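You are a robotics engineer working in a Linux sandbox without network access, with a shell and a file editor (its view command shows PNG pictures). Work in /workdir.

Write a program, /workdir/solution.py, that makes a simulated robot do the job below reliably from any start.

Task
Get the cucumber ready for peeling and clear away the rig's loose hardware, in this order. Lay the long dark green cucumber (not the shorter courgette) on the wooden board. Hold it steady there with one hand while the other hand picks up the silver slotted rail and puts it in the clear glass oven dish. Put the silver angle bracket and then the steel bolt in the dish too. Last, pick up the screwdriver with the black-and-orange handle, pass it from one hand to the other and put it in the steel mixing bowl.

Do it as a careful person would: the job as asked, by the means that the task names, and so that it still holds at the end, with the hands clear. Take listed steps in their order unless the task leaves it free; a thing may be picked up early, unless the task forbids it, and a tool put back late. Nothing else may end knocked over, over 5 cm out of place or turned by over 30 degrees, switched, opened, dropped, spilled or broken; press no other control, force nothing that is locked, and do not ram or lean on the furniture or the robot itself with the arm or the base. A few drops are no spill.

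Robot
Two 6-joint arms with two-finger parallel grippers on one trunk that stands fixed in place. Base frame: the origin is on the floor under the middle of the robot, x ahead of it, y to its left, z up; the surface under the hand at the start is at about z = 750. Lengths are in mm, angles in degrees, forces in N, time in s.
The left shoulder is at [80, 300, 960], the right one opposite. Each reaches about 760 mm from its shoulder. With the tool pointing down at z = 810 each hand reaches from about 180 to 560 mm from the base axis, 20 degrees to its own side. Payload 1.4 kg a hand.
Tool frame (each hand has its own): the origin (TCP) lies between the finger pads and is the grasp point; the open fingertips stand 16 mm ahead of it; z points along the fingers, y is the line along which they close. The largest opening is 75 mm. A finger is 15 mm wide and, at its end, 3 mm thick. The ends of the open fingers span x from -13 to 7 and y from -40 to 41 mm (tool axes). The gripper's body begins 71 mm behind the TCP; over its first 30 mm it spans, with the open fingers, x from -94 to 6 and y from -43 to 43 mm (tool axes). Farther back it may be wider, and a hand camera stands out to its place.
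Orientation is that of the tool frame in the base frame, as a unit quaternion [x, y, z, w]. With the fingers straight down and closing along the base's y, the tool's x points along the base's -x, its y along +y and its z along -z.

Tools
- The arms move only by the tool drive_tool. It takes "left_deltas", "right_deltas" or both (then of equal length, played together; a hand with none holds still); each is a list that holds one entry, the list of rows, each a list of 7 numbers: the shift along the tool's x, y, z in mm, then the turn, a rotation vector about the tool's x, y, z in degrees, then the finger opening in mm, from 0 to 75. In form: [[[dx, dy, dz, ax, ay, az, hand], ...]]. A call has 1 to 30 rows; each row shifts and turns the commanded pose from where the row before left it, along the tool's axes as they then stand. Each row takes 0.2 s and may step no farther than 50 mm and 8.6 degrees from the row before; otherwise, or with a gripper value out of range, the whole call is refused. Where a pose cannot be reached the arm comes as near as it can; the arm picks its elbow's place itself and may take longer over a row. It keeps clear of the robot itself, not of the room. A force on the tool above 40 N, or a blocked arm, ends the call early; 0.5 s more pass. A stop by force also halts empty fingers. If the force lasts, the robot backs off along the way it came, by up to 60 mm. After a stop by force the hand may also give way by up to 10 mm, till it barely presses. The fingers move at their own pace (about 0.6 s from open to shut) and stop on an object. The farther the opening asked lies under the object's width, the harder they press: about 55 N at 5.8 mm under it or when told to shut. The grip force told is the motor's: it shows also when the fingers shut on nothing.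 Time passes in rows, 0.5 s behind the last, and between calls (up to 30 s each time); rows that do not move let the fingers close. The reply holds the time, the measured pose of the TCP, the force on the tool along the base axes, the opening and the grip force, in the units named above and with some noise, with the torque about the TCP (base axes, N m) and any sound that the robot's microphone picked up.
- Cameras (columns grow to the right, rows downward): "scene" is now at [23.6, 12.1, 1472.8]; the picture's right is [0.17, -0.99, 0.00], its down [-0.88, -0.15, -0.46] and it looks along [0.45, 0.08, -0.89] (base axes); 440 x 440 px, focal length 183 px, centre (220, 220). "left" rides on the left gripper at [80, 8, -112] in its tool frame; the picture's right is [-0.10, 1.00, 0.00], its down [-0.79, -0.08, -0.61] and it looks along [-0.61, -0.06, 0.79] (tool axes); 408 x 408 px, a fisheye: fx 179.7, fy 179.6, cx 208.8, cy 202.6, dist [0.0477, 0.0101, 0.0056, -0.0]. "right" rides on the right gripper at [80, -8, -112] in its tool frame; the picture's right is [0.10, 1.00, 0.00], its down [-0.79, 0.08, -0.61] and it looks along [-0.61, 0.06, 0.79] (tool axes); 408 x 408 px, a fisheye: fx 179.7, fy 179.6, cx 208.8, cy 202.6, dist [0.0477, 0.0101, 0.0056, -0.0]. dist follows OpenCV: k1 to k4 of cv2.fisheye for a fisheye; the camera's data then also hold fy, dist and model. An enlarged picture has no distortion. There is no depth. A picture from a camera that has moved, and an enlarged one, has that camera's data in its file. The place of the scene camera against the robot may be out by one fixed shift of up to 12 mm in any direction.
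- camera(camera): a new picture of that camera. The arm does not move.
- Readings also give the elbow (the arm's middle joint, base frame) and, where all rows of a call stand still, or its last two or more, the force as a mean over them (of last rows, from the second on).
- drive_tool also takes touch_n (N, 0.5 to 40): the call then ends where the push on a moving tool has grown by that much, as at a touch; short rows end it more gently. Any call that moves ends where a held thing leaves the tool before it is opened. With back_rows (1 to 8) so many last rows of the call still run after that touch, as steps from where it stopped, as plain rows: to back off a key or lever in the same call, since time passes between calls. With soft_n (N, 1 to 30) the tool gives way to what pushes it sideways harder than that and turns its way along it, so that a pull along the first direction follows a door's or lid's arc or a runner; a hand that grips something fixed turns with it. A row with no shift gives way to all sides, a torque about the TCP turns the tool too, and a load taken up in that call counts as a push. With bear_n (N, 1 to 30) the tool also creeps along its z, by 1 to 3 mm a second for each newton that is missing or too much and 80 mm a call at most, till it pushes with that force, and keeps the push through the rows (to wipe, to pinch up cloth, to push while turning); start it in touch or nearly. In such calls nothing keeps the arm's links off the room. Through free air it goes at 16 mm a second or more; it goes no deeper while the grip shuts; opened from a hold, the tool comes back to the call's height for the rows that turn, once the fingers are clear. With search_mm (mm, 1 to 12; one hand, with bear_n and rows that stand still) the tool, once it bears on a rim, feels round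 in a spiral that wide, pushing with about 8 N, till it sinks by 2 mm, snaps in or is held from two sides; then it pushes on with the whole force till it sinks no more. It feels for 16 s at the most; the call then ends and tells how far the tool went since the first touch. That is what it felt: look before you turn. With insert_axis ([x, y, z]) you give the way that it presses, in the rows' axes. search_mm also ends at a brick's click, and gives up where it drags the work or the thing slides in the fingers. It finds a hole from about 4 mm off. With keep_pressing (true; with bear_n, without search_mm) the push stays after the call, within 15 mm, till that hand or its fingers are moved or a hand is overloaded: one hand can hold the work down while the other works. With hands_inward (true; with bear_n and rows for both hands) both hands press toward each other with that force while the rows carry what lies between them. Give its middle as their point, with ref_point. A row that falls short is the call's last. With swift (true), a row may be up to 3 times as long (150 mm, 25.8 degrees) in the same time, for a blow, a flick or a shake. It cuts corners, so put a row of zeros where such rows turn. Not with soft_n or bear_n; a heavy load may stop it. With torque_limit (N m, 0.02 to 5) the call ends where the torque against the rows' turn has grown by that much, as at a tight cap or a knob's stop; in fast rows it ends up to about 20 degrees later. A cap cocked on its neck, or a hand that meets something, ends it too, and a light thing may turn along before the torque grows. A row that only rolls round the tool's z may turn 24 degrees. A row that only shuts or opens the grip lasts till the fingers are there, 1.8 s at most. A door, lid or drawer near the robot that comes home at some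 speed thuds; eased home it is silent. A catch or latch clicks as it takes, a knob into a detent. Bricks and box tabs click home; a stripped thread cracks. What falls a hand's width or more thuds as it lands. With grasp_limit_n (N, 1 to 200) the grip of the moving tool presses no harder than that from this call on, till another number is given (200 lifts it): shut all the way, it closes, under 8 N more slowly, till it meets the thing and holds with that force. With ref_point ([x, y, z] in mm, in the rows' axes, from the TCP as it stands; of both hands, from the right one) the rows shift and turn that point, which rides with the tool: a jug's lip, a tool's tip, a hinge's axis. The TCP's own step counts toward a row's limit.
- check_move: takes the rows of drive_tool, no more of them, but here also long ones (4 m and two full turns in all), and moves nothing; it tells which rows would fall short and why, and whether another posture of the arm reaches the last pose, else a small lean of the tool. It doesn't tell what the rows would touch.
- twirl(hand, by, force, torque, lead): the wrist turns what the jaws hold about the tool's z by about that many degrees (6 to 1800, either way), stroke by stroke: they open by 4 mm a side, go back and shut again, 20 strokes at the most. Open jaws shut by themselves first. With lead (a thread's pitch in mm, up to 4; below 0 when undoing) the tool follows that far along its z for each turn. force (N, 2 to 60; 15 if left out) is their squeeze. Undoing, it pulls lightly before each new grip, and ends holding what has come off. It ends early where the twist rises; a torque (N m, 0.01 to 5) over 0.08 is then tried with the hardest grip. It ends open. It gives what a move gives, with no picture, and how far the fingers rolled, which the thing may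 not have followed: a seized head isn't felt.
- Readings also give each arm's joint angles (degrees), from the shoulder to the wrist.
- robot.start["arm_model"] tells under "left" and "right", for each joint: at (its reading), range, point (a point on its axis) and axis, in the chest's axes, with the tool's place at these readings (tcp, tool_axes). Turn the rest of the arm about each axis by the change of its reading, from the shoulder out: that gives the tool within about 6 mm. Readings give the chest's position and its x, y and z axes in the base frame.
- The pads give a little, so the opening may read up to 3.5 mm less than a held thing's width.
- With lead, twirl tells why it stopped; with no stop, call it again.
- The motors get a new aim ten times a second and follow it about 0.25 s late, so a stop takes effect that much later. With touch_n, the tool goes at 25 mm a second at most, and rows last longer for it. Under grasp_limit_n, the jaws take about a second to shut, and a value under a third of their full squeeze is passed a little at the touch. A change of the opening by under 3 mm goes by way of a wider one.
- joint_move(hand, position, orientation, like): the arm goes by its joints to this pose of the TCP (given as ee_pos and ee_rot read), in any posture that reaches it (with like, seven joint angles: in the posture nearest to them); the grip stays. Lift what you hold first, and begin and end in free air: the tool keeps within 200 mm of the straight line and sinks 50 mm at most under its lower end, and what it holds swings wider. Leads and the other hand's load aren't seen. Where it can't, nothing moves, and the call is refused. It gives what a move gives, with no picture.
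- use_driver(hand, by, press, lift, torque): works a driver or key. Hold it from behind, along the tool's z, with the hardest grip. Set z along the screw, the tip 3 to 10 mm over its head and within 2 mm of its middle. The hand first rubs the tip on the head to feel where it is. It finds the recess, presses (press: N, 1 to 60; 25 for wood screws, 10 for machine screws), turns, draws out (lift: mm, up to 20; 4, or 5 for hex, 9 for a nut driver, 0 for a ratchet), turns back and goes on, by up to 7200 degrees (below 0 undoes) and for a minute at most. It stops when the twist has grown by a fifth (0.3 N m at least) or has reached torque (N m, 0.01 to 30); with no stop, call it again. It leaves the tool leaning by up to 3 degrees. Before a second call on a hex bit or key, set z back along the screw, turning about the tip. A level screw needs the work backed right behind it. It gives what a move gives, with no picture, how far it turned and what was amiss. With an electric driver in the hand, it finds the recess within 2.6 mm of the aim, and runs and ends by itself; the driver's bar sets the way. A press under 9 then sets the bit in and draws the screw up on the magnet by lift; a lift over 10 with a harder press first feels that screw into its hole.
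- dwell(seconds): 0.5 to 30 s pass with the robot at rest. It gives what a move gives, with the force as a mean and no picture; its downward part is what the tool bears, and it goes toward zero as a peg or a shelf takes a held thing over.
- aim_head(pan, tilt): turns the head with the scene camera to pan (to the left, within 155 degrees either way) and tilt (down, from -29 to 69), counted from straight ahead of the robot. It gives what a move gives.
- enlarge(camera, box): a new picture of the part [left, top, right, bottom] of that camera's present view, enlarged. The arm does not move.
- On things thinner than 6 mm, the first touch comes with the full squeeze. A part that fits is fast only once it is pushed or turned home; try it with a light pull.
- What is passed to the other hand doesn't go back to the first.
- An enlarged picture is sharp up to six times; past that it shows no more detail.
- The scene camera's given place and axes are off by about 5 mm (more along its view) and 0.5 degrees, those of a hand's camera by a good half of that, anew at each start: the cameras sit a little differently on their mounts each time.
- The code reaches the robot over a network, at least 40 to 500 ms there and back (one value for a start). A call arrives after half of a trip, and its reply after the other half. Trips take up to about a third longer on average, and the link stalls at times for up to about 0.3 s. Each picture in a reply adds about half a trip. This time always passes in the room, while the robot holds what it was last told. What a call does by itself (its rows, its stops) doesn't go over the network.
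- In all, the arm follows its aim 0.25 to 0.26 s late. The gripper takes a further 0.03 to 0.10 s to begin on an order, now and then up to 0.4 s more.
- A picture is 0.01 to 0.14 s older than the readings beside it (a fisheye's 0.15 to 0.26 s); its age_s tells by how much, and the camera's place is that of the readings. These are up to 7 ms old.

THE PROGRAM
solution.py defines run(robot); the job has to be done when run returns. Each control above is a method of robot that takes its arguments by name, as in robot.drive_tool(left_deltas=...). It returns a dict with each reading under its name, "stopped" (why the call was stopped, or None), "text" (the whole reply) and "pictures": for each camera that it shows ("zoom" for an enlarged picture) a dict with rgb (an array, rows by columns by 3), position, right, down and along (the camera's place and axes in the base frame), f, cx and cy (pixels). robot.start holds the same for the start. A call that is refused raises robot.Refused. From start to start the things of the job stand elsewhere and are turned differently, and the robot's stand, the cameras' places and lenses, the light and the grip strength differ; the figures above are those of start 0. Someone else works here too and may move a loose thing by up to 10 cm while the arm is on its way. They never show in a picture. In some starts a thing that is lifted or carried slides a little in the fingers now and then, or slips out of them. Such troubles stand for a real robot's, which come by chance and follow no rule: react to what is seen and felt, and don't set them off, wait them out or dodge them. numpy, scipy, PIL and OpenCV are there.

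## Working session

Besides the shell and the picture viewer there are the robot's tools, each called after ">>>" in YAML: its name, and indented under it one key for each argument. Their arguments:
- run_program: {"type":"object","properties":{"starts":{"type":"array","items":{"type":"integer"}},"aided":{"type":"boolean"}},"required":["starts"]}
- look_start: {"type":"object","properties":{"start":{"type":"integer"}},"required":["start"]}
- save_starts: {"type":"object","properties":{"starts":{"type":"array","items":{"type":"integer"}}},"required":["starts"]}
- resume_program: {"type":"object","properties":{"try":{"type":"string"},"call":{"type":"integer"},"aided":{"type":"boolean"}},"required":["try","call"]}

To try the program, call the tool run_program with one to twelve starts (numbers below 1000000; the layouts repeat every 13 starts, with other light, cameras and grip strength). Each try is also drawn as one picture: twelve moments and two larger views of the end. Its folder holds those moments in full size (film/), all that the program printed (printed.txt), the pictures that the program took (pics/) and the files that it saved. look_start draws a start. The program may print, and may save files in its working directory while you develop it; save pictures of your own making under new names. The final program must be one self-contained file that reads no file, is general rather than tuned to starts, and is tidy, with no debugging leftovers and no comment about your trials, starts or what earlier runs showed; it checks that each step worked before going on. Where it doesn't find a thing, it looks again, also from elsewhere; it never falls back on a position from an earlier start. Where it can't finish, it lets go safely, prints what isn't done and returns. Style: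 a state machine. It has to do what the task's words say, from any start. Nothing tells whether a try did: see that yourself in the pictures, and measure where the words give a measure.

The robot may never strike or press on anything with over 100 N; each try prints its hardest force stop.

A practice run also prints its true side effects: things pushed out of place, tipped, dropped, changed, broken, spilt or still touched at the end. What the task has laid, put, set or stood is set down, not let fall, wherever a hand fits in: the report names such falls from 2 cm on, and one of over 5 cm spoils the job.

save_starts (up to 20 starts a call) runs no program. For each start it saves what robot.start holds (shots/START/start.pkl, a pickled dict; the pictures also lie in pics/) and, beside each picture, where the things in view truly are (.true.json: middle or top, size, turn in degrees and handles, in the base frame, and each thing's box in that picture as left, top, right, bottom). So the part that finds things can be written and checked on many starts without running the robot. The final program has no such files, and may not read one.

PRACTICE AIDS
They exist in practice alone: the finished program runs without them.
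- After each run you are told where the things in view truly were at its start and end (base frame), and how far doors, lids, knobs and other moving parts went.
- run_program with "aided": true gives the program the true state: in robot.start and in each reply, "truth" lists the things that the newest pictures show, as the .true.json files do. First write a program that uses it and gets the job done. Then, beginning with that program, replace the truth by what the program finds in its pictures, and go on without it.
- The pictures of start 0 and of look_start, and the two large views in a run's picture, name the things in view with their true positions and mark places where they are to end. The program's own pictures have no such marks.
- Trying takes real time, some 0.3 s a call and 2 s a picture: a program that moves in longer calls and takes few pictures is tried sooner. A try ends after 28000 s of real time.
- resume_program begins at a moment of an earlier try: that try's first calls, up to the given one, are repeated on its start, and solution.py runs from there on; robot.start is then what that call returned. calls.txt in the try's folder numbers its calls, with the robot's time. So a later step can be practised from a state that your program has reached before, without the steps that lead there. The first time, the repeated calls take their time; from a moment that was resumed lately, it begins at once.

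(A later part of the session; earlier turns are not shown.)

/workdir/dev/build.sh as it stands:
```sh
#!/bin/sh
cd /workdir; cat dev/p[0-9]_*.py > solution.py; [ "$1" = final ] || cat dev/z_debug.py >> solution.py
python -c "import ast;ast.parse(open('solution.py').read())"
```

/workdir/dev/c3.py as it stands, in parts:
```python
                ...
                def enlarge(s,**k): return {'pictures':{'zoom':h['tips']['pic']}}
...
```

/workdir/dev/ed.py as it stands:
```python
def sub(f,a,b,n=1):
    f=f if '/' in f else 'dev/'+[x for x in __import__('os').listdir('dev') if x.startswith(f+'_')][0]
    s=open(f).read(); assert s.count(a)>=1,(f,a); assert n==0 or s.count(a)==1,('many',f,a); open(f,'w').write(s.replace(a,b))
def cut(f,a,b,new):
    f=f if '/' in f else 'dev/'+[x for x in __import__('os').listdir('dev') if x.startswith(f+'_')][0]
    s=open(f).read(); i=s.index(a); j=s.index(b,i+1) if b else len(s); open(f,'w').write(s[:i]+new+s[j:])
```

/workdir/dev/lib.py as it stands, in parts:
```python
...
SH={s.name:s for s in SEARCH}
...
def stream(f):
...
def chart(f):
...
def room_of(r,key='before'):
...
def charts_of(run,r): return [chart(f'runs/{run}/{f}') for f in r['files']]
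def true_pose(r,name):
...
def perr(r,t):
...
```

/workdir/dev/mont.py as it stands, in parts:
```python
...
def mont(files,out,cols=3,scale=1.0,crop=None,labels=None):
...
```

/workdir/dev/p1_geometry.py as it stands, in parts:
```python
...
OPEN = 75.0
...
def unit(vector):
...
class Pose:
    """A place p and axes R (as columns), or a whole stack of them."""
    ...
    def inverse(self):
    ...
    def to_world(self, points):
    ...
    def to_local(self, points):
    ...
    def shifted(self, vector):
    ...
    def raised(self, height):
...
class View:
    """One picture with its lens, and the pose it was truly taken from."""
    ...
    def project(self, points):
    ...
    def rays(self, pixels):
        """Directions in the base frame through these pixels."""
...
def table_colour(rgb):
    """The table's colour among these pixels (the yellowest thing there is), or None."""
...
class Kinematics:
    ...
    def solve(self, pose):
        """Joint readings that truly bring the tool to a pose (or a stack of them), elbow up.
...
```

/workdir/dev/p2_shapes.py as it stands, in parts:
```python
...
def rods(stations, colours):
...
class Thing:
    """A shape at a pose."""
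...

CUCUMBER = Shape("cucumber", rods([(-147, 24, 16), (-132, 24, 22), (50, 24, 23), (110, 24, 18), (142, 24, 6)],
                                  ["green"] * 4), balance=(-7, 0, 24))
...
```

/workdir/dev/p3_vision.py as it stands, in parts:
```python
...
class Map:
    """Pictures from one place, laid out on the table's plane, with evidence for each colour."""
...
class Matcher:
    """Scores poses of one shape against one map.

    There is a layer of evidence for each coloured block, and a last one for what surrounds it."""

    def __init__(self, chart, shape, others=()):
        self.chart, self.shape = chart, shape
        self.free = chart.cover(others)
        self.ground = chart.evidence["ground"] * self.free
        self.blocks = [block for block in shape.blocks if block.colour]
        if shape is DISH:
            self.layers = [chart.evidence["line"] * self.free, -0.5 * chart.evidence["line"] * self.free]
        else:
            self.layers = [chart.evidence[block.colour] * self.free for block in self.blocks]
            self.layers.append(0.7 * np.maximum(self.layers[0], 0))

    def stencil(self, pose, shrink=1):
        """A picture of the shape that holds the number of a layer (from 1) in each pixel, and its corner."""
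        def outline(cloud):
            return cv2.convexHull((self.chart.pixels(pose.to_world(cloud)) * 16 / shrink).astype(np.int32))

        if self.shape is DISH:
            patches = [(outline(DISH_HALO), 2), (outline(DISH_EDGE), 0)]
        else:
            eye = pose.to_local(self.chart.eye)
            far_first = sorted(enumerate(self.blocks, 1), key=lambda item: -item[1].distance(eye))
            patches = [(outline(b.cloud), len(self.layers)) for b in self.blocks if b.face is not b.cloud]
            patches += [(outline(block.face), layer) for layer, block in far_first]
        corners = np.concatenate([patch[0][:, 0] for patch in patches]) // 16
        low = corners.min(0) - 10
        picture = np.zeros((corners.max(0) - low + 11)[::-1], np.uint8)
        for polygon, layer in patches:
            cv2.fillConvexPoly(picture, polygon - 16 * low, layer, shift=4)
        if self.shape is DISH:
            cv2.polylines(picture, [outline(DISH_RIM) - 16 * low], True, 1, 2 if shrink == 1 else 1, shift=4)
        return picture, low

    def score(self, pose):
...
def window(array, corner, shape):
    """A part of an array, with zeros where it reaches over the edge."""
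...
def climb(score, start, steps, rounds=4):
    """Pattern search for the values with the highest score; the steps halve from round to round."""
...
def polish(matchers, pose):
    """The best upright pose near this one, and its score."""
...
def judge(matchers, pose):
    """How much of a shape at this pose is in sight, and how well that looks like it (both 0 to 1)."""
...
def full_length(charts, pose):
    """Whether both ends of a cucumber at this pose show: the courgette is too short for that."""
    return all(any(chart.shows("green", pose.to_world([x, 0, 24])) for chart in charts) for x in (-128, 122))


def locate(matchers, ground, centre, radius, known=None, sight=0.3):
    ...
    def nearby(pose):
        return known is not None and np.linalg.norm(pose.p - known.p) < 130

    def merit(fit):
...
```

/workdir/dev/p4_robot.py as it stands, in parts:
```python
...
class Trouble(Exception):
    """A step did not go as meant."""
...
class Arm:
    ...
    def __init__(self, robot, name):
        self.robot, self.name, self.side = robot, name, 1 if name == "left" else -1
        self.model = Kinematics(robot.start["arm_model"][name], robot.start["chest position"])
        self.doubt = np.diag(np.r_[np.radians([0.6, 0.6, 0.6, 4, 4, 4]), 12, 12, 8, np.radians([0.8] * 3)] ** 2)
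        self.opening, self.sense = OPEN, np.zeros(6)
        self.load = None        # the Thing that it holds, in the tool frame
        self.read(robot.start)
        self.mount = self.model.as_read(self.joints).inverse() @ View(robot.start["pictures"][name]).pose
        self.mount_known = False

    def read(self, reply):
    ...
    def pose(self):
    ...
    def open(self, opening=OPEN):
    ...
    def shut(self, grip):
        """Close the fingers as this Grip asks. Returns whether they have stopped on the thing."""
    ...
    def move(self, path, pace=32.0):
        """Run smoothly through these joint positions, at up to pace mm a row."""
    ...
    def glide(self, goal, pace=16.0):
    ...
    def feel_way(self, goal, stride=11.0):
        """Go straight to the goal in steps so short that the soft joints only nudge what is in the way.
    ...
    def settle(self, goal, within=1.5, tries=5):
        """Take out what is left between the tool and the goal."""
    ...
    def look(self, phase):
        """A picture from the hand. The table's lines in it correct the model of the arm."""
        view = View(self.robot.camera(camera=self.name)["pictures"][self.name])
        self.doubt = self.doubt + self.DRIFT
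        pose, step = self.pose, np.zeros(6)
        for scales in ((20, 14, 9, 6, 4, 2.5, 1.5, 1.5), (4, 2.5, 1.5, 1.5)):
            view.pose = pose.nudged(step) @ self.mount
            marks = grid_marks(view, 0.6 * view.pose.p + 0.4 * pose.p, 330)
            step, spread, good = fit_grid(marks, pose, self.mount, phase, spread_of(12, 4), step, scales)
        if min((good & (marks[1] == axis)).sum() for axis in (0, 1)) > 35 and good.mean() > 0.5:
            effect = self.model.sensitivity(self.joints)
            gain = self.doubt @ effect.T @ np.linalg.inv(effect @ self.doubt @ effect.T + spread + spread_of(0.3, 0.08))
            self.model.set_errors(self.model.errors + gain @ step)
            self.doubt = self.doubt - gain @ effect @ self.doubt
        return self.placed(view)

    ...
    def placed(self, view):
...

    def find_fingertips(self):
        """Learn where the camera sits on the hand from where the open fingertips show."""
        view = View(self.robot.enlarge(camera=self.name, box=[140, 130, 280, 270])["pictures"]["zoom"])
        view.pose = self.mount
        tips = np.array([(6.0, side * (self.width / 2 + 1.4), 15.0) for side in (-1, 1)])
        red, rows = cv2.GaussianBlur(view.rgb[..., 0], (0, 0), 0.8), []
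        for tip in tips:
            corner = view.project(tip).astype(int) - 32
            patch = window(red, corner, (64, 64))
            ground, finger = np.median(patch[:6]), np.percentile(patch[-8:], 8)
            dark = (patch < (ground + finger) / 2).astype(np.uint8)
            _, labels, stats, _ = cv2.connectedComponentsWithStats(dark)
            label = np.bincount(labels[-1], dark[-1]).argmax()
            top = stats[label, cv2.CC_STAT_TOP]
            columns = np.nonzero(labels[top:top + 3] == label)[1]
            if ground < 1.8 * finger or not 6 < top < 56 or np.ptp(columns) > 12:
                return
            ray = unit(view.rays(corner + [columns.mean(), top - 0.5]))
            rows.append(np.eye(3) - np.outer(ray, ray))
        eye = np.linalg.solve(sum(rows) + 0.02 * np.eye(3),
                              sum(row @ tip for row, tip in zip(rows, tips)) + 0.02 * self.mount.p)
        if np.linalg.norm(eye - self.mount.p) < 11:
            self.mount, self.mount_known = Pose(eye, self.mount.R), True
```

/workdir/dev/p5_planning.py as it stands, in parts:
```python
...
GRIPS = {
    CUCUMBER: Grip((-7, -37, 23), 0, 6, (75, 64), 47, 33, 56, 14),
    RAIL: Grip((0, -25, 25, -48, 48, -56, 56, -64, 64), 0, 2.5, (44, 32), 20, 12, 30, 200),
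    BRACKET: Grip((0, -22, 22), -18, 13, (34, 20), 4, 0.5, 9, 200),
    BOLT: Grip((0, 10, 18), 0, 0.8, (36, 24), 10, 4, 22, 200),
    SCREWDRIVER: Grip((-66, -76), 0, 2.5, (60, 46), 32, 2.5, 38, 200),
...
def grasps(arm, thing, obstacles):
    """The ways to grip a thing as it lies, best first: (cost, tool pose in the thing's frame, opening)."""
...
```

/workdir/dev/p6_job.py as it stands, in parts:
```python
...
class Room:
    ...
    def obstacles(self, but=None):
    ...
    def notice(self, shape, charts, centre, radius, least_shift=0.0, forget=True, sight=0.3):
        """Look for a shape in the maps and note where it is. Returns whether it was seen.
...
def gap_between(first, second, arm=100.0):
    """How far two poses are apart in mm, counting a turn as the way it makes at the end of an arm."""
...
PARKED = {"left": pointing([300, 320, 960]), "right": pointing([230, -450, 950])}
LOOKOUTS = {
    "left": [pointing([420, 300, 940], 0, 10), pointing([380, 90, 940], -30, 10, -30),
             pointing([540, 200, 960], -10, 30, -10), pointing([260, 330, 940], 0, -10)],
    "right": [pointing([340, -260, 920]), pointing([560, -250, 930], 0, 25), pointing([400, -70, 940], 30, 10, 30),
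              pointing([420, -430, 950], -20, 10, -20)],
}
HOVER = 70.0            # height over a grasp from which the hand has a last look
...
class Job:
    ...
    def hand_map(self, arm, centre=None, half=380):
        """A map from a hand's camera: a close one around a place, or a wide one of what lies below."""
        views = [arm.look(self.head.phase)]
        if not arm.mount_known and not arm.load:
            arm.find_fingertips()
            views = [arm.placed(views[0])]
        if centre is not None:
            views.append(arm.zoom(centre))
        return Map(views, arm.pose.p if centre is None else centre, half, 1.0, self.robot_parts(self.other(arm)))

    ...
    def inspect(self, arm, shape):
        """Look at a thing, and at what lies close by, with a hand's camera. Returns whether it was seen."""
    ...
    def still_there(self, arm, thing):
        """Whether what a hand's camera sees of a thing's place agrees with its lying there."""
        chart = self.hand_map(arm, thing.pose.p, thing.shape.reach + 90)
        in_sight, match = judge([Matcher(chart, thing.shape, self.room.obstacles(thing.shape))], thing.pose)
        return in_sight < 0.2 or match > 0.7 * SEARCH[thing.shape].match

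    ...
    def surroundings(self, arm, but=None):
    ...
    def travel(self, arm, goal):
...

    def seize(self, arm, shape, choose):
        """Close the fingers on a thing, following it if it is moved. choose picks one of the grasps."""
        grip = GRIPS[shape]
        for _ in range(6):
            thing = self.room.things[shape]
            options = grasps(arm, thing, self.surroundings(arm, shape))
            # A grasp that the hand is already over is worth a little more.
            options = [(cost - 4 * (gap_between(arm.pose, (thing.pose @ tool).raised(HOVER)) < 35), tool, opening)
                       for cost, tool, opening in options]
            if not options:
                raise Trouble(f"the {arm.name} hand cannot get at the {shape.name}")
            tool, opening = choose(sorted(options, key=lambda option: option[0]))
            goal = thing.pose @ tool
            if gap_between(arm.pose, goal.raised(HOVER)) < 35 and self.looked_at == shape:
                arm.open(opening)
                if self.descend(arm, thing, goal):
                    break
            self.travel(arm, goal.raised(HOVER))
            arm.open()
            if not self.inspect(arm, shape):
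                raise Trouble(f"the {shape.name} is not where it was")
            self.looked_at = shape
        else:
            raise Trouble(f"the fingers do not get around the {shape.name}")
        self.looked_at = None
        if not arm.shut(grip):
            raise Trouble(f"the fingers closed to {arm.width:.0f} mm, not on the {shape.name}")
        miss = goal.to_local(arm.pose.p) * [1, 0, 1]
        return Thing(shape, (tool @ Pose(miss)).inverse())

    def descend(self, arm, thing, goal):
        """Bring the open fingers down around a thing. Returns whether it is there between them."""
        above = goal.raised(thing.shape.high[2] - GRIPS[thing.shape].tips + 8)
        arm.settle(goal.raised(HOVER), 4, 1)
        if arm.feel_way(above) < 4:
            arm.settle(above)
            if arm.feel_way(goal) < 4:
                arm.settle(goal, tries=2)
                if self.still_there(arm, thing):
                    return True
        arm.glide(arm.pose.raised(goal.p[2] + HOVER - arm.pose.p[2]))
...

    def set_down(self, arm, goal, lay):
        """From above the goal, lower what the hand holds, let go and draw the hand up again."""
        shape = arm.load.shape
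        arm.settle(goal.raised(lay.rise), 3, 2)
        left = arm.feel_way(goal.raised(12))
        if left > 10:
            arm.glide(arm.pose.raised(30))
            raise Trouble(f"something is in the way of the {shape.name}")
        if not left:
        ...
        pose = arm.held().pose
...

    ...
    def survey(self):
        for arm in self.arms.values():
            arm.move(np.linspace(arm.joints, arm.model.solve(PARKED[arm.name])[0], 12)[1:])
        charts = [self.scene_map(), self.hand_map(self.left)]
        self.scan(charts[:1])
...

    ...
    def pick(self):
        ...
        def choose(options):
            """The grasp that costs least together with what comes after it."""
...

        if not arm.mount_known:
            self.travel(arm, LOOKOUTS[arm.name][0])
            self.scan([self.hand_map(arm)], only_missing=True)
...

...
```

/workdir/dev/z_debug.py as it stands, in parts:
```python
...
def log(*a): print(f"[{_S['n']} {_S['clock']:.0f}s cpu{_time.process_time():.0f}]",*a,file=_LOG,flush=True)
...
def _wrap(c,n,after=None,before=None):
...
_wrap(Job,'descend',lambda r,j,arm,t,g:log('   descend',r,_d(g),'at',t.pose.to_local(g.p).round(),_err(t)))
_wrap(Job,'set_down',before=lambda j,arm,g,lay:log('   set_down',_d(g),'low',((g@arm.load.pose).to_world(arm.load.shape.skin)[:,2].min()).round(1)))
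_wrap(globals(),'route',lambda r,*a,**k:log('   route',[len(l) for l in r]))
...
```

View /workdir/view/a.png

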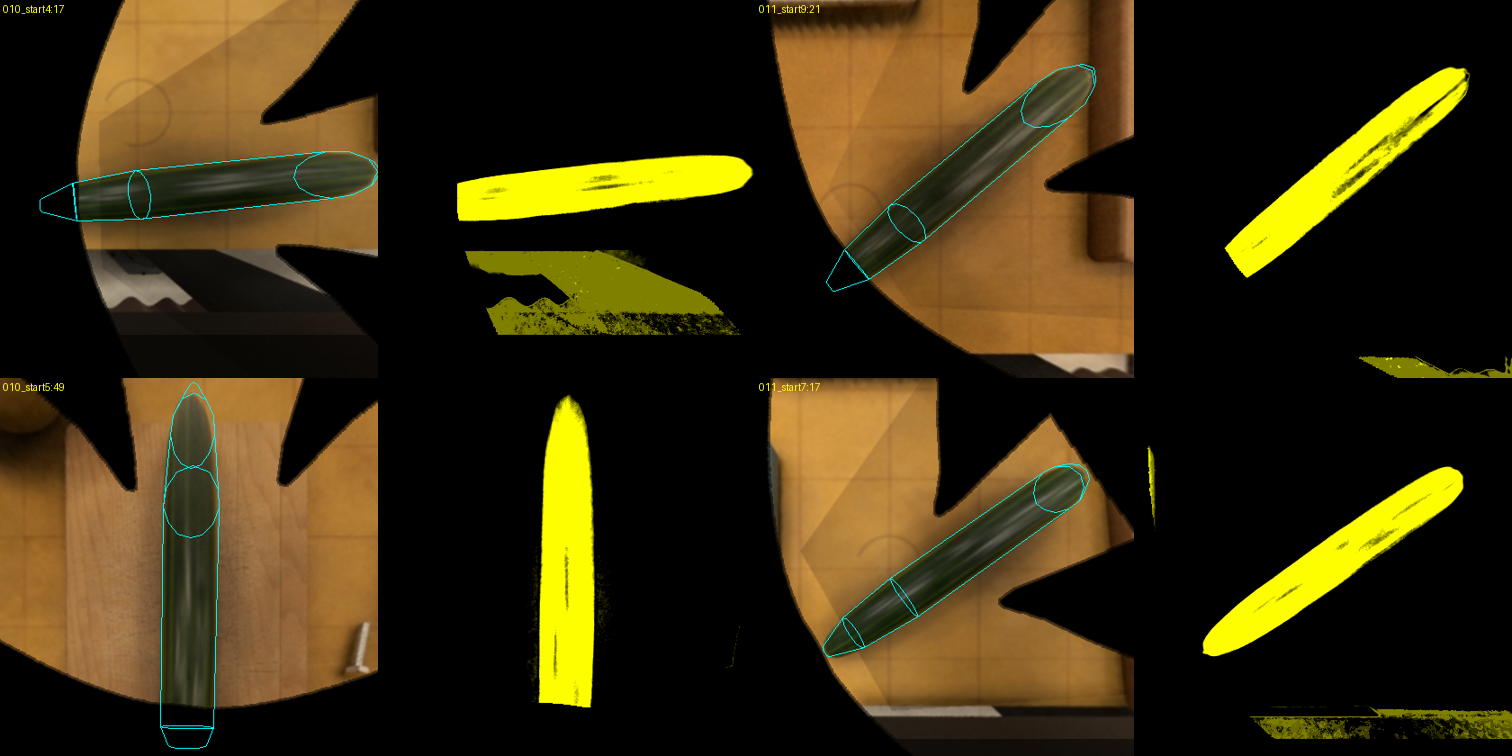

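```bash
cd /workdir && cat > dev/d2.py <<'E'
import sys
from lib import *
data=[]
for run in sorted(glob.glob('runs/01[01]_start*')):
    run=run[5:];k=0
    for r in stream(f'runs/{run}/notices.pkl'):
        if r['shape']=='cucumber' and r['n']<70 and 'cucumber' in r['after']:
            k+=1
            if k not in(1,3,4): continue
            P=true_pose(r,'cucumber');room=room_of(r)
            for ch in charts_of(run,r):
                m=Matcher(ch,CUCUMBER,room.obstacles(CUCUMBER));c=Map.__new__(Map);c.__dict__.update(eye=ch.eye,origin=ch.origin,step=1.0,seen=None);m.chart=c;m.layers=[m.layers[0]]*5+[m.layers[-1]];m.free=None;m.ground=None
                data.append((run,r['n'],m,P))
print(len(data))
def shape(v): return rods([(v[0],24,v[1]),(v[2],24,v[3]),(50,24,v[4]),(v[5],v[6],v[7]),(v[8],v[9],v[10])],["green"]*4)
def sc(v):
    b=shape(v);t=0
    for _,_,m,P in data:
        m.blocks=b;m.layers=m.layers[:4]+m.layers[-1:];t+=m.score(P)
    return t/len(data)
v0=np.array([-147,16,-132,22,23,110,24,18,142,24,6.]);print(sc(v0))
b,v=climb(sc,v0,np.diag([3,2,4,1,1,6,2,1,3,2,2.]),3);print(b,v)
for vv in (v0,v):
    out=[]
    for run,n,m,P in data:
        m.blocks=shape(vv);e=P.inverse()@polish([m],P)[1];out.append(round(e.p[0]))
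    print(out)
E
OMP_NUM_THREADS=1 python dev/d2.py
```

```text
37
13731.637045666977
14360.378800894763 [-145.5   15.5 -119.    21.2   21.2  114.5   19.5   16.8  142.    16.     8. ]
[-2, -8, -10, 2, 4, 3, 1, -2, 1, 0, 5, 4, -3, -12, -14, 14, -14, -2, 0, -2, 3, 3, 0, -7, -10, 3, 5, 3, 0, 3, 3, 2, -12, -9, 0, 5, 5]
[-1, 0, 0, 2, 3, 0, 1, -1, 0, 0, 3, 1, 0, -2, -3, 0, -10, 0, 0, -3, 1, 0, 1, 0, -1, 1, 3, 1, -3, 0, 2, 1, -2, 0, 0, 2, 1]
```

```bash
cd /workdir && python - <<'E'
exec(open('dev/ed.py').read())
sub('p2','[(-147, 24, 16), (-132, 24, 22), (50, 24, 23), (110, 24, 18), (142, 24, 6)]','[(-146, 24, 16), (-120, 24, 22), (50, 24, 23), (114, 20, 17), (142, 16, 8)]')
sub('p3','''        return known is not None and np.linalg.norm(pose.p - known.p) < 130
''','''        # One end of the cucumber looks much like the other when only one is in sight.
        return known is not None and np.linalg.norm(pose.p - known.p) < 130 \\
            and (shape is not CUCUMBER or pose.R[:, 0] @ known.R[:, 0] > 0)
''')
sub('p3','pose.to_world([x, 0, 24])','pose.to_world([x, 0, 22])')
sub('p3','''    There is a layer of evidence for each coloured block, and a last one for what surrounds it."""

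    def __init__(self, chart, shape, others=()):''','''    There is a layer of evidence for each coloured block, and a last one for what surrounds it.
    Where the shape is shaded by a hand, its metal may be of any grey."""

    def __init__(self, chart, shape, others=(), shaded=False):''')
sub('p3','''            self.layers = [chart.evidence[block.colour] * self.free for block in self.blocks]
''','''            colours = ["grey" if shaded and block.colour == "metal" else block.colour for block in self.blocks]
            self.layers = [chart.evidence[colour] * self.free for colour in colours]
''')
cut('p4','    def find_fingertips(self):',None,'''    def find_fingertips(self):
        """Learn where the camera sits on the hand from where the open fingertips show.

        Each pixel keeps its brightest value from several places, so that only the fingers stay dark."""
        view = View(self.robot.enlarge(camera=self.name, box=[140, 130, 280, 270])["pictures"]["zoom"])
        view.pose, table = self.mount, table_colour(view.rgb.reshape(-1, 3))
        if table is not None:
            self.glimpses.append(np.minimum(cv2.GaussianBlur(view.rgb[..., 0], (0, 0), 0.8) / table[0], 1))
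        if len(self.glimpses) < 3:
            return
        tips = np.array([(6.0, side * (self.width / 2 + 1.4), 15.0) for side in (-1, 1)])
        light, rows = np.max(self.glimpses, axis=0), []
        for tip in tips:
            corner = view.project(tip).astype(int) - 32
            patch = window(light, corner, (64, 64))
            ground, finger = np.median(patch[:6]), np.percentile(patch[-8:], 8)
            dark = (patch < (ground + finger) / 2).astype(np.uint8)
            _, labels, stats, _ = cv2.connectedComponentsWithStats(dark)
            label = np.bincount(labels[-1], dark[-1]).argmax()
            top = stats[label, cv2.CC_STAT_TOP]
            columns = np.nonzero(labels[top:top + 3] == label)[1]
            if ground < 0.7 or finger > 0.45 or not 6 < top < 56 or np.ptp(columns) > 12:
                return
            ray = unit(view.rays(corner + [columns.mean(), top - 0.5]))
            rows.append(np.eye(3) - np.outer(ray, ray))
        eye = np.linalg.solve(sum(rows) + 0.02 * np.eye(3),
                              sum(row @ tip for row, tip in zip(rows, tips)) + 0.02 * self.mount.p)
        change = np.linalg.norm(eye - self.mount.p)
        if change < 11:
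            self.mount, self.mount_known = Pose(eye, self.mount.R), True
            self.doubt[6:9, 6:9] += change ** 2 * np.eye(3)
''')
sub('p4','''        self.mount_known = False
''','''        self.mount_known, self.glimpses = False, []
        self.calibrated = False
''')
sub('p4','''            self.doubt = self.doubt - gain @ effect @ self.doubt
''','''            self.doubt, self.calibrated = self.doubt - gain @ effect @ self.doubt, True
''')
sub('p6','''        views = [arm.look(self.head.phase)]
        if not arm.mount_known and not arm.load:
            arm.find_fingertips()
            views = [arm.placed(views[0])]
''','''        if not arm.mount_known and arm.opening == OPEN:
            arm.find_fingertips()
        views = [arm.look(self.head.phase)]
''')
sub('p6','''            arm.move(np.linspace(arm.joints, arm.model.solve(PARKED[arm.name])[0], 12)[1:])
''','''            arm.find_fingertips()
            for stop in (PARKED[arm.name].shifted([60, -70 * arm.side, 0]), PARKED[arm.name]):
                arm.move(np.linspace(arm.joints, arm.model.solve(stop)[0], 12)[1:])
                arm.find_fingertips()
''')
sub('p6','''        if not arm.mount_known:
            self.travel(arm, LOOKOUTS''','''        if not arm.calibrated:
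            self.travel(arm, LOOKOUTS''')
sub('p6','''        in_sight, match = judge([Matcher(chart, thing.shape, self.room.obstacles(thing.shape))], thing.pose)
''','''        matcher = Matcher(chart, thing.shape, self.room.obstacles(thing.shape), shaded=True)
        in_sight, match = judge([matcher], thing.pose)
''')
cut('p6','    def seize(self','    def set_down(','''    def seize(self, arm, shape, choose):
        """Close the fingers on a thing, following it if it is moved. choose picks one of the grasps."""
        grip, tried = GRIPS[shape], None
        for _ in range(6):
            thing = self.room.things[shape]
            options = grasps(arm, thing, self.surroundings(arm, shape))
            # A grasp that the hand is already over is worth a little more.
            options = [(cost - 4 * (gap_between(arm.pose, (thing.pose @ tool).raised(HOVER)) < 35), tool, opening)
                       for cost, tool, opening in options]
            if not options:
                raise Trouble(f"the {arm.name} hand cannot get at the {shape.name}")
            tool, opening = choose(sorted(options, key=lambda option: option[0]))
            goal = thing.pose @ tool
            if gap_between(arm.pose, goal.raised(HOVER)) < 35 and self.looked_at == shape:
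                arm.open(opening)
                # The close look is in doubt once it has missed a thing that had stayed where it was.
                stayed = tried is not None and np.linalg.norm(tried.p - thing.pose.p) < 6
                if self.descend(arm, thing, goal) and (stayed or self.still_there(arm, thing)):
                    break
                tried = thing.pose
                arm.glide(arm.pose.raised(goal.p[2] + HOVER - arm.pose.p[2]))
            self.travel(arm, goal.raised(HOVER))
            arm.open()
            if not self.inspect(arm, shape):
                raise Trouble(f"the {shape.name} is not where it was")
            self.looked_at = shape
        else:
            raise Trouble(f"the fingers do not get around the {shape.name}")
        self.looked_at = None
        if not arm.shut(grip):
            raise Trouble(f"the fingers closed to {arm.width:.0f} mm, not on the {shape.name}")
        miss = goal.to_local(arm.pose.p) * [1, 0, 1]
        return Thing(shape, (tool @ Pose(miss)).inverse())

    def descend(self, arm, thing, goal):
        """Bring the open fingers down around a thing. Returns whether they have got deep enough."""
        above = goal.raised(thing.shape.high[2] - GRIPS[thing.shape].tips + 8)
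        arm.settle(goal.raised(HOVER), 4, 1)
        if arm.feel_way(above) > 4:
            return False
        arm.settle(above)
        left = arm.feel_way(goal)
        if left > 9:
            return False
        # What stops the fingertips so close to the goal is the table: they only need to ease off it.
        arm.settle(goal.raised(left + 2) if left else goal, tries=2)
        return True

''')
sub('dev/z_debug.py',"_wrap(Job,'set_down'","_wrap(Job,'still_there',lambda r,*a:r or log('   still_there False'))\n_wrap(Job,'set_down'")
E
cat dev/fake.py | head -70
```

```text
# kinematic dry run of the whole job: fake.py first last [mode] ; mode 0 = layouts as they are, 1 = one thing moved <=10cm, 2 = all small things re-turned
import sys,json,traceback
from lib import *
cv2.setNumThreads(1)
def layout(s):
    T={}
    for f in glob.glob(f'shots/{s%13}/pics/*.true.json'):
        t=json.load(open(f))
        for x in (t if isinstance(t,list) else t['things']):
            if 'centre' in x: T[x['name']]=x
    if 'sizing gauge' not in T: T['sizing gauge']=dict(centre=np.add(T['steel mixing bowl']['centre'],[-360,430,0]),yaw=90)
    W={}
    for n,sh in SH.items():
        if NAMES[n][0] not in T: print('missing',s,n);continue
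        t=T[NAMES[n][0]];W[sh]=Thing(sh,upright(*t['centre'][:2],750,t['yaw']+NAMES[n][1]))
    return W
class FakeRobot:
    def __init__(s,k): s.start=pickle.load(open(f'shots/{k%13}/start.pkl','rb'))
Head.__init__=lambda s,r:setattr(s,'phase',None)
LOG=[]
def _move(s,path,pace=0): s.joints=np.array(path[-1])
Arm.move=_move
def _open(s,o=OPEN): s.load=None;s.opening=s.width=min(o,OPEN)
Arm.open=_open
def _shut(s,g): s.opening=0;s.width=g.width if not(g is GRIPS[SCREWDRIVER] and s.name=='left') else 24;return True
Arm.shut=_shut
Arm.look=lambda s,p:None
Job.scene_map=Job.hand_map=lambda *a,**k:None
Job.find_slide=lambda *a,**k:None
Job.screwdriver_in_bowl=lambda *a:True
for _n in ('lies_where_put','still_there'): setattr(Job,_n,lambda *a,**k:True)
Job.inspect=lambda *a,**k:True
def _notice(room,shape,*a,**k):
    if shape not in room.things and shape in room.world: room.things[shape]=room.world[shape]
    return shape in room.things
Room.notice=_notice
_sd=Job.set_down
def _set(j,arm,goal,lay,*a):
    sh=arm.load.shape;P=goal@arm.load.pose;low=P.to_world(sh.skin)[:,2].min()-j.room.ground(P.p)
    fall=(P.to_world(sh.balance)[2]-sh.balance[2]-j.room.ground(P.p))
    _sd(j,arm,goal,lay,*a);j.room.world[sh]=j.room.things[sh];LOG.append(f'{sh.name[:4]} {low:.0f}/{fall:.0f}')
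Job.set_down=_set
_me=meeting
def meeting(*a):
    r=_me(*a)
    if a[0].load and r[1] is not None: LOG.append(f'meet{r[0]:.0f} {r[1].p.round()} hold{a[1].p[0]:.0f} take{r[3].p[0]:.0f}')
    return r
import lib;lib.meeting=meeting
def disturb(W,rng,sh,r=100,spin=25):
    for _ in range(200):
        t=W[sh];d=rng.uniform(0.3,1)*r*heading(rng.uniform(0,360));c=Thing(sh,Pose(t.pose.p+d,turn(UP,rng.uniform(-spin,spin))@t.pose.R))
        if c.pose.p[0]>250 and clearance(c.skin(),[o for k,o in W.items() if k is not sh]+[TRUNK])>3 and all(clearance(o.skin(),[c])>3 for k,o in W.items() if k is not sh) and abs(W[DISH].pose.to_local(c.pose.p)[:2]/[140,90]).max()>(sh is not DISH): W[sh]=c;return
def make(k,mode):
    rng=np.random.default_rng(k);W=layout(k);tag=''
    if mode==1: sh=list(GRIPS)[k//13%5];disturb(W,rng,sh);tag=sh.name
    if mode==2:
        for sh in GRIPS: disturb(W,rng,sh,60,180)
    if mode==3: sh=[BOARD,DISH,BOWL][k//13%3];disturb(W,rng,sh,100,15);tag=sh.name
    j=Job(FakeRobot(k));j.room.world=W;j.room.things=dict(W)
    for a in j.arms.values():
        a.mount_known=True;a.model.set_errors(np.r_[np.radians(rng.normal(0,[.4,.4,.4,2.5,2.5,2.5])),rng.normal(0,[7,7,3]),0,0,0])
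    return j,tag
def one(a):
    k,mode=a;j,tag=make(k,mode);LOG.clear();t=time.process_time();import io
    with contextlib.redirect_stdout(io.StringIO()) as o:
        try: j.run()
        except Exception: print('CRASH',traceback.format_exc()[-400:])
    lines=list(dict.fromkeys(o.getvalue().split('\n')[:-1]))
    return k,lines==['The job is done.'],f'{k} L{k%13} {tag} {time.process_time()-t:.0f}s '+' '.join(LOG)+' | '+' '.join(l for l in lines if not l.startswith('Not d'))[:200]
if __name__=='__main__':
```

```bash
cd /workdir && sed -i 's/^Job.find_slide=.*/&\nArm.find_fingertips=lambda s:None/; s/a.mount_known=True;/a.mount_known=a.calibrated=True;/' dev/fake.py && dev/build.sh && python dev/A.py 011_start[89] 700; python dev/A.py 011_start1[01] 700; ls runs/011_start11/film; python -c "
from PIL import Image
im=Image.open('runs/011_start11/film.png');print(im.size)"
```

```text
011_start8 13:bracNONE | 13:bracNONE | 71:bracNONE | 78:TRUTH moved angle bracket [416.0, -328.0, 770.0] -> [494.0, -347.0, 770.0] 85.0 0 | 124:bracNONE | 134:bracNONE | 144:bracNONE | 154:bracNONE | 264:scre slide [4.2 0 -1.4 0 0.5 0 ] [-3 -0 0] yaw1 tilt80/80 | 285:scre held [2 -4 9] yaw3 tilt157/52
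011_start9 33:cucu descend [19 -0 0] yaw-179 tilt0/0 | 37:cucu held [18 1 8] yaw-180 tilt13/1 | 92:rail descend [19 -1 0] yaw-180 tilt0/0 | 256:scre held [-6 4 10] yaw-9 tilt75/57
011_start10 215:scre slide [-1 0 -4 0 0 0] [-1 -1 2] yaw-0 tilt80/80 | 235:scre held [6 7 8] yaw8 tilt87/38
011_start11 208:scre slide [-1 0 -6 0 0 0] [-0 -5 2] yaw-0 tilt59/60 | 229:scre held [7 -4 16] yaw-1 tilt131/39
00_0s.png
01_17s.png
02_34s.png
03_59s.png
04_83s.png
05_101s.png
06_132s.png
07_159s.png
08_198s.png
09_249s.png
10_294s.png
11_352s.png
(1280, 1000)
```

View /workdir/runs/011_start11/film.png

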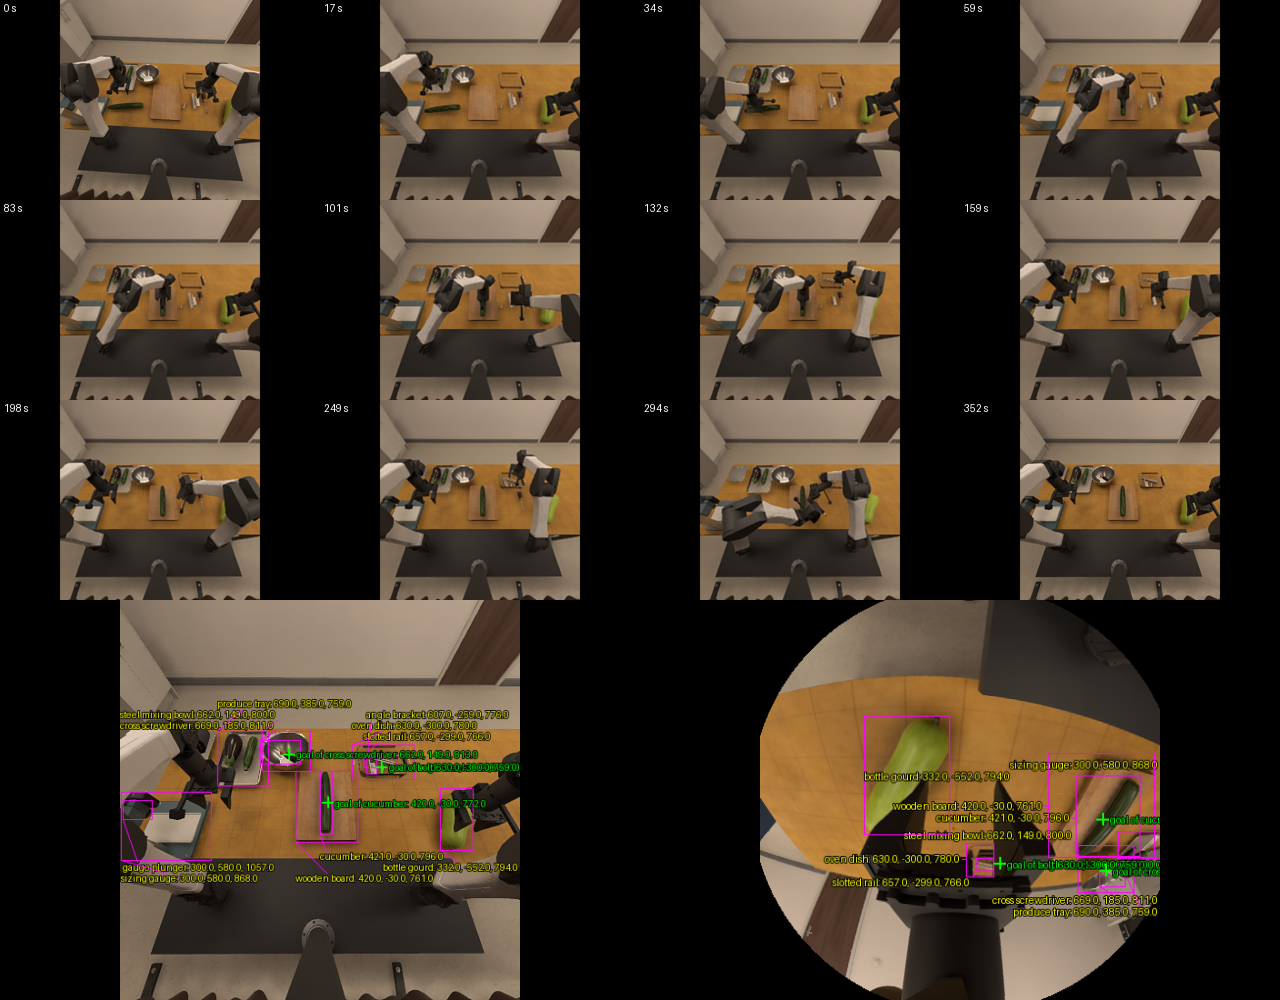

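```bash
cd /workdir && dev/L 011_start8 112 170 "glide\|grip\|feel" | cut -c1-130 | head -40; python - <<'E'
import glob,sys
sys.path.insert(0,'dev')
from mont import mont
fs=[sorted(glob.glob(f'runs/{r}/pics/*.png'),key=lambda f:int(f.split('/')[-1].split('_')[0]))[-1] for r in ['011_start11','011_start10','011_start9','010_start4']]
mont(fs,'view/b.png',4,0.75)
E
cd dev && cd .. && python dev/S.py 011_start8:13:bracket:90 011_start8:71:bracket:90 011_start8:124:bracket:90 011_start8:134:bracket:90 && python -c "
from PIL import Image
a=Image.open('view/a.png');b=Image.open('view/b.png');m=Image.new('RGB',(max(a.width,b.width),a.height+b.height));m.paste(a,(0,0));m.paste(b,(0,a.height));m.save('view/a.png')"
```

```text
[112] right look [-0.2 -0.3 -0.8] [0.1 0.1 0 ] 
[113] notice rail True [645 -337 756] 95 v1.00 m0.95 err [1 0 0] yaw 0 tilt 0/0
[116] left travel [300 320 960] lean0 yaw-0 err [1.4 -1 -1.8] q [-5 6 104 74 90 -5]
[116] == FIND bracket
[117] right travel [230 -450 950] lean0 yaw-0 err [-0.9 1.8 0.7] q [-32 -5 115 69 92 -33]
[117] left travel [300 320 960] lean0 yaw-0 err [1.4 -1 -1.8] q [-5 6 104 74 90 -5]
[124] notice dish True [642 -328 750] 95 v1.00 m0.89 err [3 3 0] yaw -1 tilt 0/0
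[124] notice gourd NONE
[124] notice cucumber True [352 -40 772] 1 v1.00 m0.90 err [0 0 0] yaw -0 tilt 0/0
[124] notice screwdriver True [341 -400 750] 6 v1.00 m0.79 err [-1 -1 1] yaw -1 tilt 0/0
[124] notice bracket NONE
[124] notice bolt True [310 -206 750] -155 v1.00 m0.69 err [2 -0 -0] yaw -1 tilt 0/0
[126] right travel [340 -260 920] lean0 yaw-0 err [1.7 0.3 1.1] q [10 14 102 64 92 9]
[127] right look [0.4 2.5 1.9] [-0.1 0 -0.1] 
[134] notice bracket NONE
[136] right travel [560 -250 930] lean25 yaw-0 err [1 1 -0.3] q [8 40 62 53 96 6]
[137] right look [-1 -0.2 -0.3] [-0.2 0 0 ] 
[144] notice bracket NONE
[146] right travel [400 -70 940] lean10 yaw30 err [-1.1 -0.6 -1.3] q [35 34 69 67 93 5]
[147] right look [3.1 -2 -0.9] [-0.7 -0.4 -0.2] 
[154] notice bracket NONE
[156] right travel [420 -430 950] lean10 yaw-20 err [0.3 -0.1 -1.4] q [-18 24 82 64 93 1]
[157] right look [-0.5 2.5 0.5] [-0 0 0.1] 
[164] notice bracket True [497 -353 750] 176 v0.97 m0.83 err [-0 0 0] yaw 1 tilt 0/0
[164] left travel [300 320 960] lean0 yaw-0 err [1.4 -1 -1.8] q [-5 6 104 74 90 -5]
[164] == PICK bracket
[165] right travel [499 -335 850] lean12 yaw-4 err [-0 0.8 0.8] q [-3 40 80 48 92 0]
[167] right look [-0.5 -1.9 0 ] [-0 0 -0.2] 
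[168] notice bracket True [497 -352 750] 176 v0.96 m0.92 err [-0 -1 0] yaw 1 tilt 0/0
[168] notice screwdriver False [341 -400 750] 6 v0.09 m0.64 err [-1 -1 1] yaw -1 tilt 0/0
011_start8:13:bracket:90 true [1.  0.7] polished [1.  0.7] 0,0,2 [ 58.  94.   0. 100.]
011_start8:71:bracket:90 true [0.6 0.8] polished [0.6 0.8] -0,2,-0 [ 84.  88.   0. 100.]
011_start8:124:bracket:90 true [1.  0.7] polished [1.  0.7] -0,0,1 [ 57.  99.   0. 100.]
011_start8:134:bracket:90 true [0.  0.1] polished [0.  0.1] 0,0,0 [  0.   0.   0. 100.]
011_start8:134:bracket:90 true [0.2 0.7] polished [0.2 0.8] 0,12,-0 [ 77.   0.   0. 100.]
```

View /workdir/view/a.png

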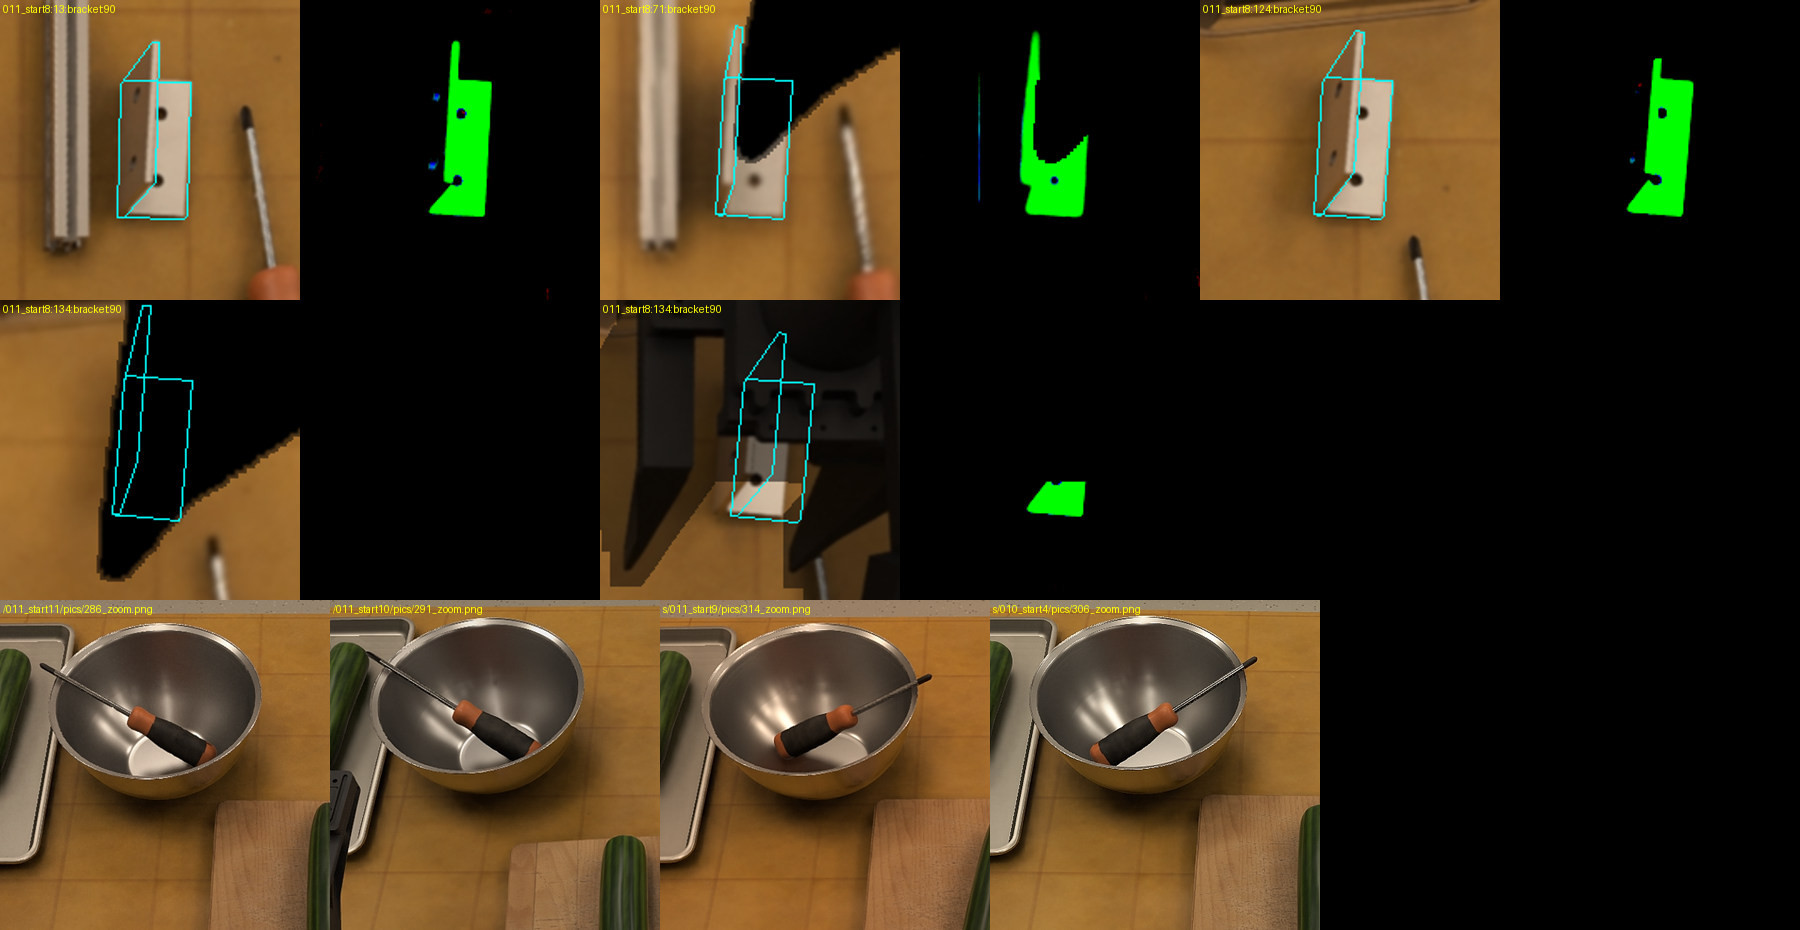

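```bash
cd /workdir && cat > dev/R.py <<'E'
# R.py shape runglob [max n] : replay the logged notices of a shape with the present code
import sys
from lib import *
from multiprocessing import Pool
cv2.setNumThreads(1)
name=sys.argv[1];sh=SH[name];top=int(sys.argv[3]) if len(sys.argv)>3 else 330
def one(run):
    out=[];run=run[5:]
    for r in stream(f'runs/{run}/notices.pkl'):
        if r['shape']!=name or r['n']>top: continue
        room=room_of(r);ch=charts_of(run,r);ok=room.notice(sh,ch,*r['a'],**r['k'])
        ms=[Matcher(c,sh,room.obstacles(sh)) for c in ch]
        if ok: t=room.things[sh];out.append(f"{r['n']}:{perr(r,t)} m{judge(ms,t.pose)[1]*100:.0f}")
        else:
            P=true_pose(r,name);v,m=judge(ms,P) if P else (0,0)
            if v>.5: out.append(f"{r['n']}:MISS v{v*100:.0f} m{m*100:.0f}")
    return run[4:]+' '+' | '.join(out)
with Pool(2) as p:
    for l in p.imap(one,sorted(glob.glob('runs/'+sys.argv[2]))): print(l[:260])
E
python - <<'E'
exec(open('dev/ed.py').read())
sub('p3','''            patches = [(outline(b.cloud), len(self.layers)) for b in self.blocks if b.face is not b.cloud]
            patches += [(outline(block.face), layer) for layer, block in far_first]
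''','''            patches = []
            for layer, block in far_first:
                if block.face is not block.cloud:
                    patches.append((outline(block.cloud), len(self.layers)))
                patches.append((outline(block.face), layer))
''')
E
OMP_NUM_THREADS=1 python dev/R.py bracket '01[01]*' 200;OMP_NUM_THREADS=1 python dev/R.py bolt '01[01]*' 200
```

```text
start1 13:1,-1,156 m87 | 73:0,0,0 m92 | 114:1,0,-0 m94 | 130:1,0,0 m91 | 145:0,0,-0 m91 | 160:1,0,-0 m91 | 175:1,0,-0 m92
start2 13:0,-3,179 m92 | 54:-1,4,179 m79 | 78:-0,-2,0 m91 | 115:1,1,-0 m95 | 149:1,-0,-0 m95
start3 13:-0,-0,0 m95 | 73:-1,-1,2 m94 | 119:-0,-0,1 m91 | 153:-9,-0,-0 m98
start4 13:0,-0,0 m96 | 76:-0,-0,-1 m95 | 81:-1,-0,0 m95 | 124:1,-1,0 m91 | 158:-1,-0,0 m97
start5 13:-0,-0,0 m96 | 77:-2,2,1 m92 | 120:-1,-1,1 m93 | 157:0,0,1 m93
start6 13:0,-0,0 m97 | 71:1,2,2 m96 | 109:-0,0,1 m92 | 142:1,-0,2 m96
start10 13:-0,-0,0 m95 | 76:-7,2,0 m96 | 119:0,-0,1 m93 | 156:-1,-0,0 m97
start11 13:0,0,0 m96 | 78:-1,1,0 m96 | 115:-0,1,1 m91 | 149:0,-0,-0 m95
start12 13:1,-0,0 m97 | 75:-2,-0,0 m97 | 117:1,-0,0 m96 | 150:-1,1,-1 m98
start7 13:0,0,0 m97 | 71:-1,0,0 m95 | 115:1,1,0 m90 | 147:-1,1,1 m97
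start8 13:0,-1,0 m95 | 71:MISS v54 m95 | 124:-0,-1,0 m95 | 144:-0,-0,0 m95 | 154:-0,-0,1 m95 | 164:-0,-0,1 m96 | 168:-0,-1,2 m94
start9 13:0,0,0 m96 | 102:2,-1,0 m98 | 142:1,0,0 m95 | 175:-1,3,-0 m98
start1 13:6,1,-176 m69
start2 13:-2,1,-177 m73 | 54:-9,-1,-179 m79 | 78:0,5,6 m84 | 115:2,4,6 m86 | 154:2,1,1 m78 | 187:-5,1,-174 m79
start3 13:-2,0,-3 m66 | 73:-2,-1,-0 m79 | 157:1,0,2 m75 | 175:1,1,2 m67 | 179:-1,0,2 m72
start4 13:1,-1,2 m68 | 163:1,1,0 m76 | 194:-13,1,-179 m89
start5 13:1,1,1 m75 | 77:3,-3,-3 m73 | 161:2,1,1 m66 | 177:1,2,3 m66 | 181:1,1,0 m66
start6 13:1,-0,179 m65 | 71:5,1,3 m67 | 146:1,1,1 m70 | 182:1,1,3 m85
start10 13:-1,0,-177 m67 | 76:-7,-0,6 m93 | 161:1,0,0 m72 | 194:-8,-0,-179 m75
start11 13:0,1,2 m74 | 57:0,1,4 m79 | 78:2,-3,-4 m82 | 153:1,0,4 m67 | 184:-2,1,3 m84
start12 13:2,1,3 m73 | 155:2,1,0 m73 | 171:2,-0,-0 m74 | 185:1,-0,2 m73
start7 13:2,1,2 m73 | 71:3,-3,0 m64 | 151:1,2,2 m65 | 168:0,1,0 m65 | 184:2,1,0 m68 | 199:2,-0,0 m68
start8 13:1,-0,-0 m70 | 52:2,-1,-1 m72 | 124:2,-0,-1 m69
start9 13:-2,1,-179 m70 | 60:1,-0,-1 m89 | 77:-2,-1,-2 m95 | 102:5,4,5 m91 | 142:2,2,1 m74 | 179:2,1,1 m80
```

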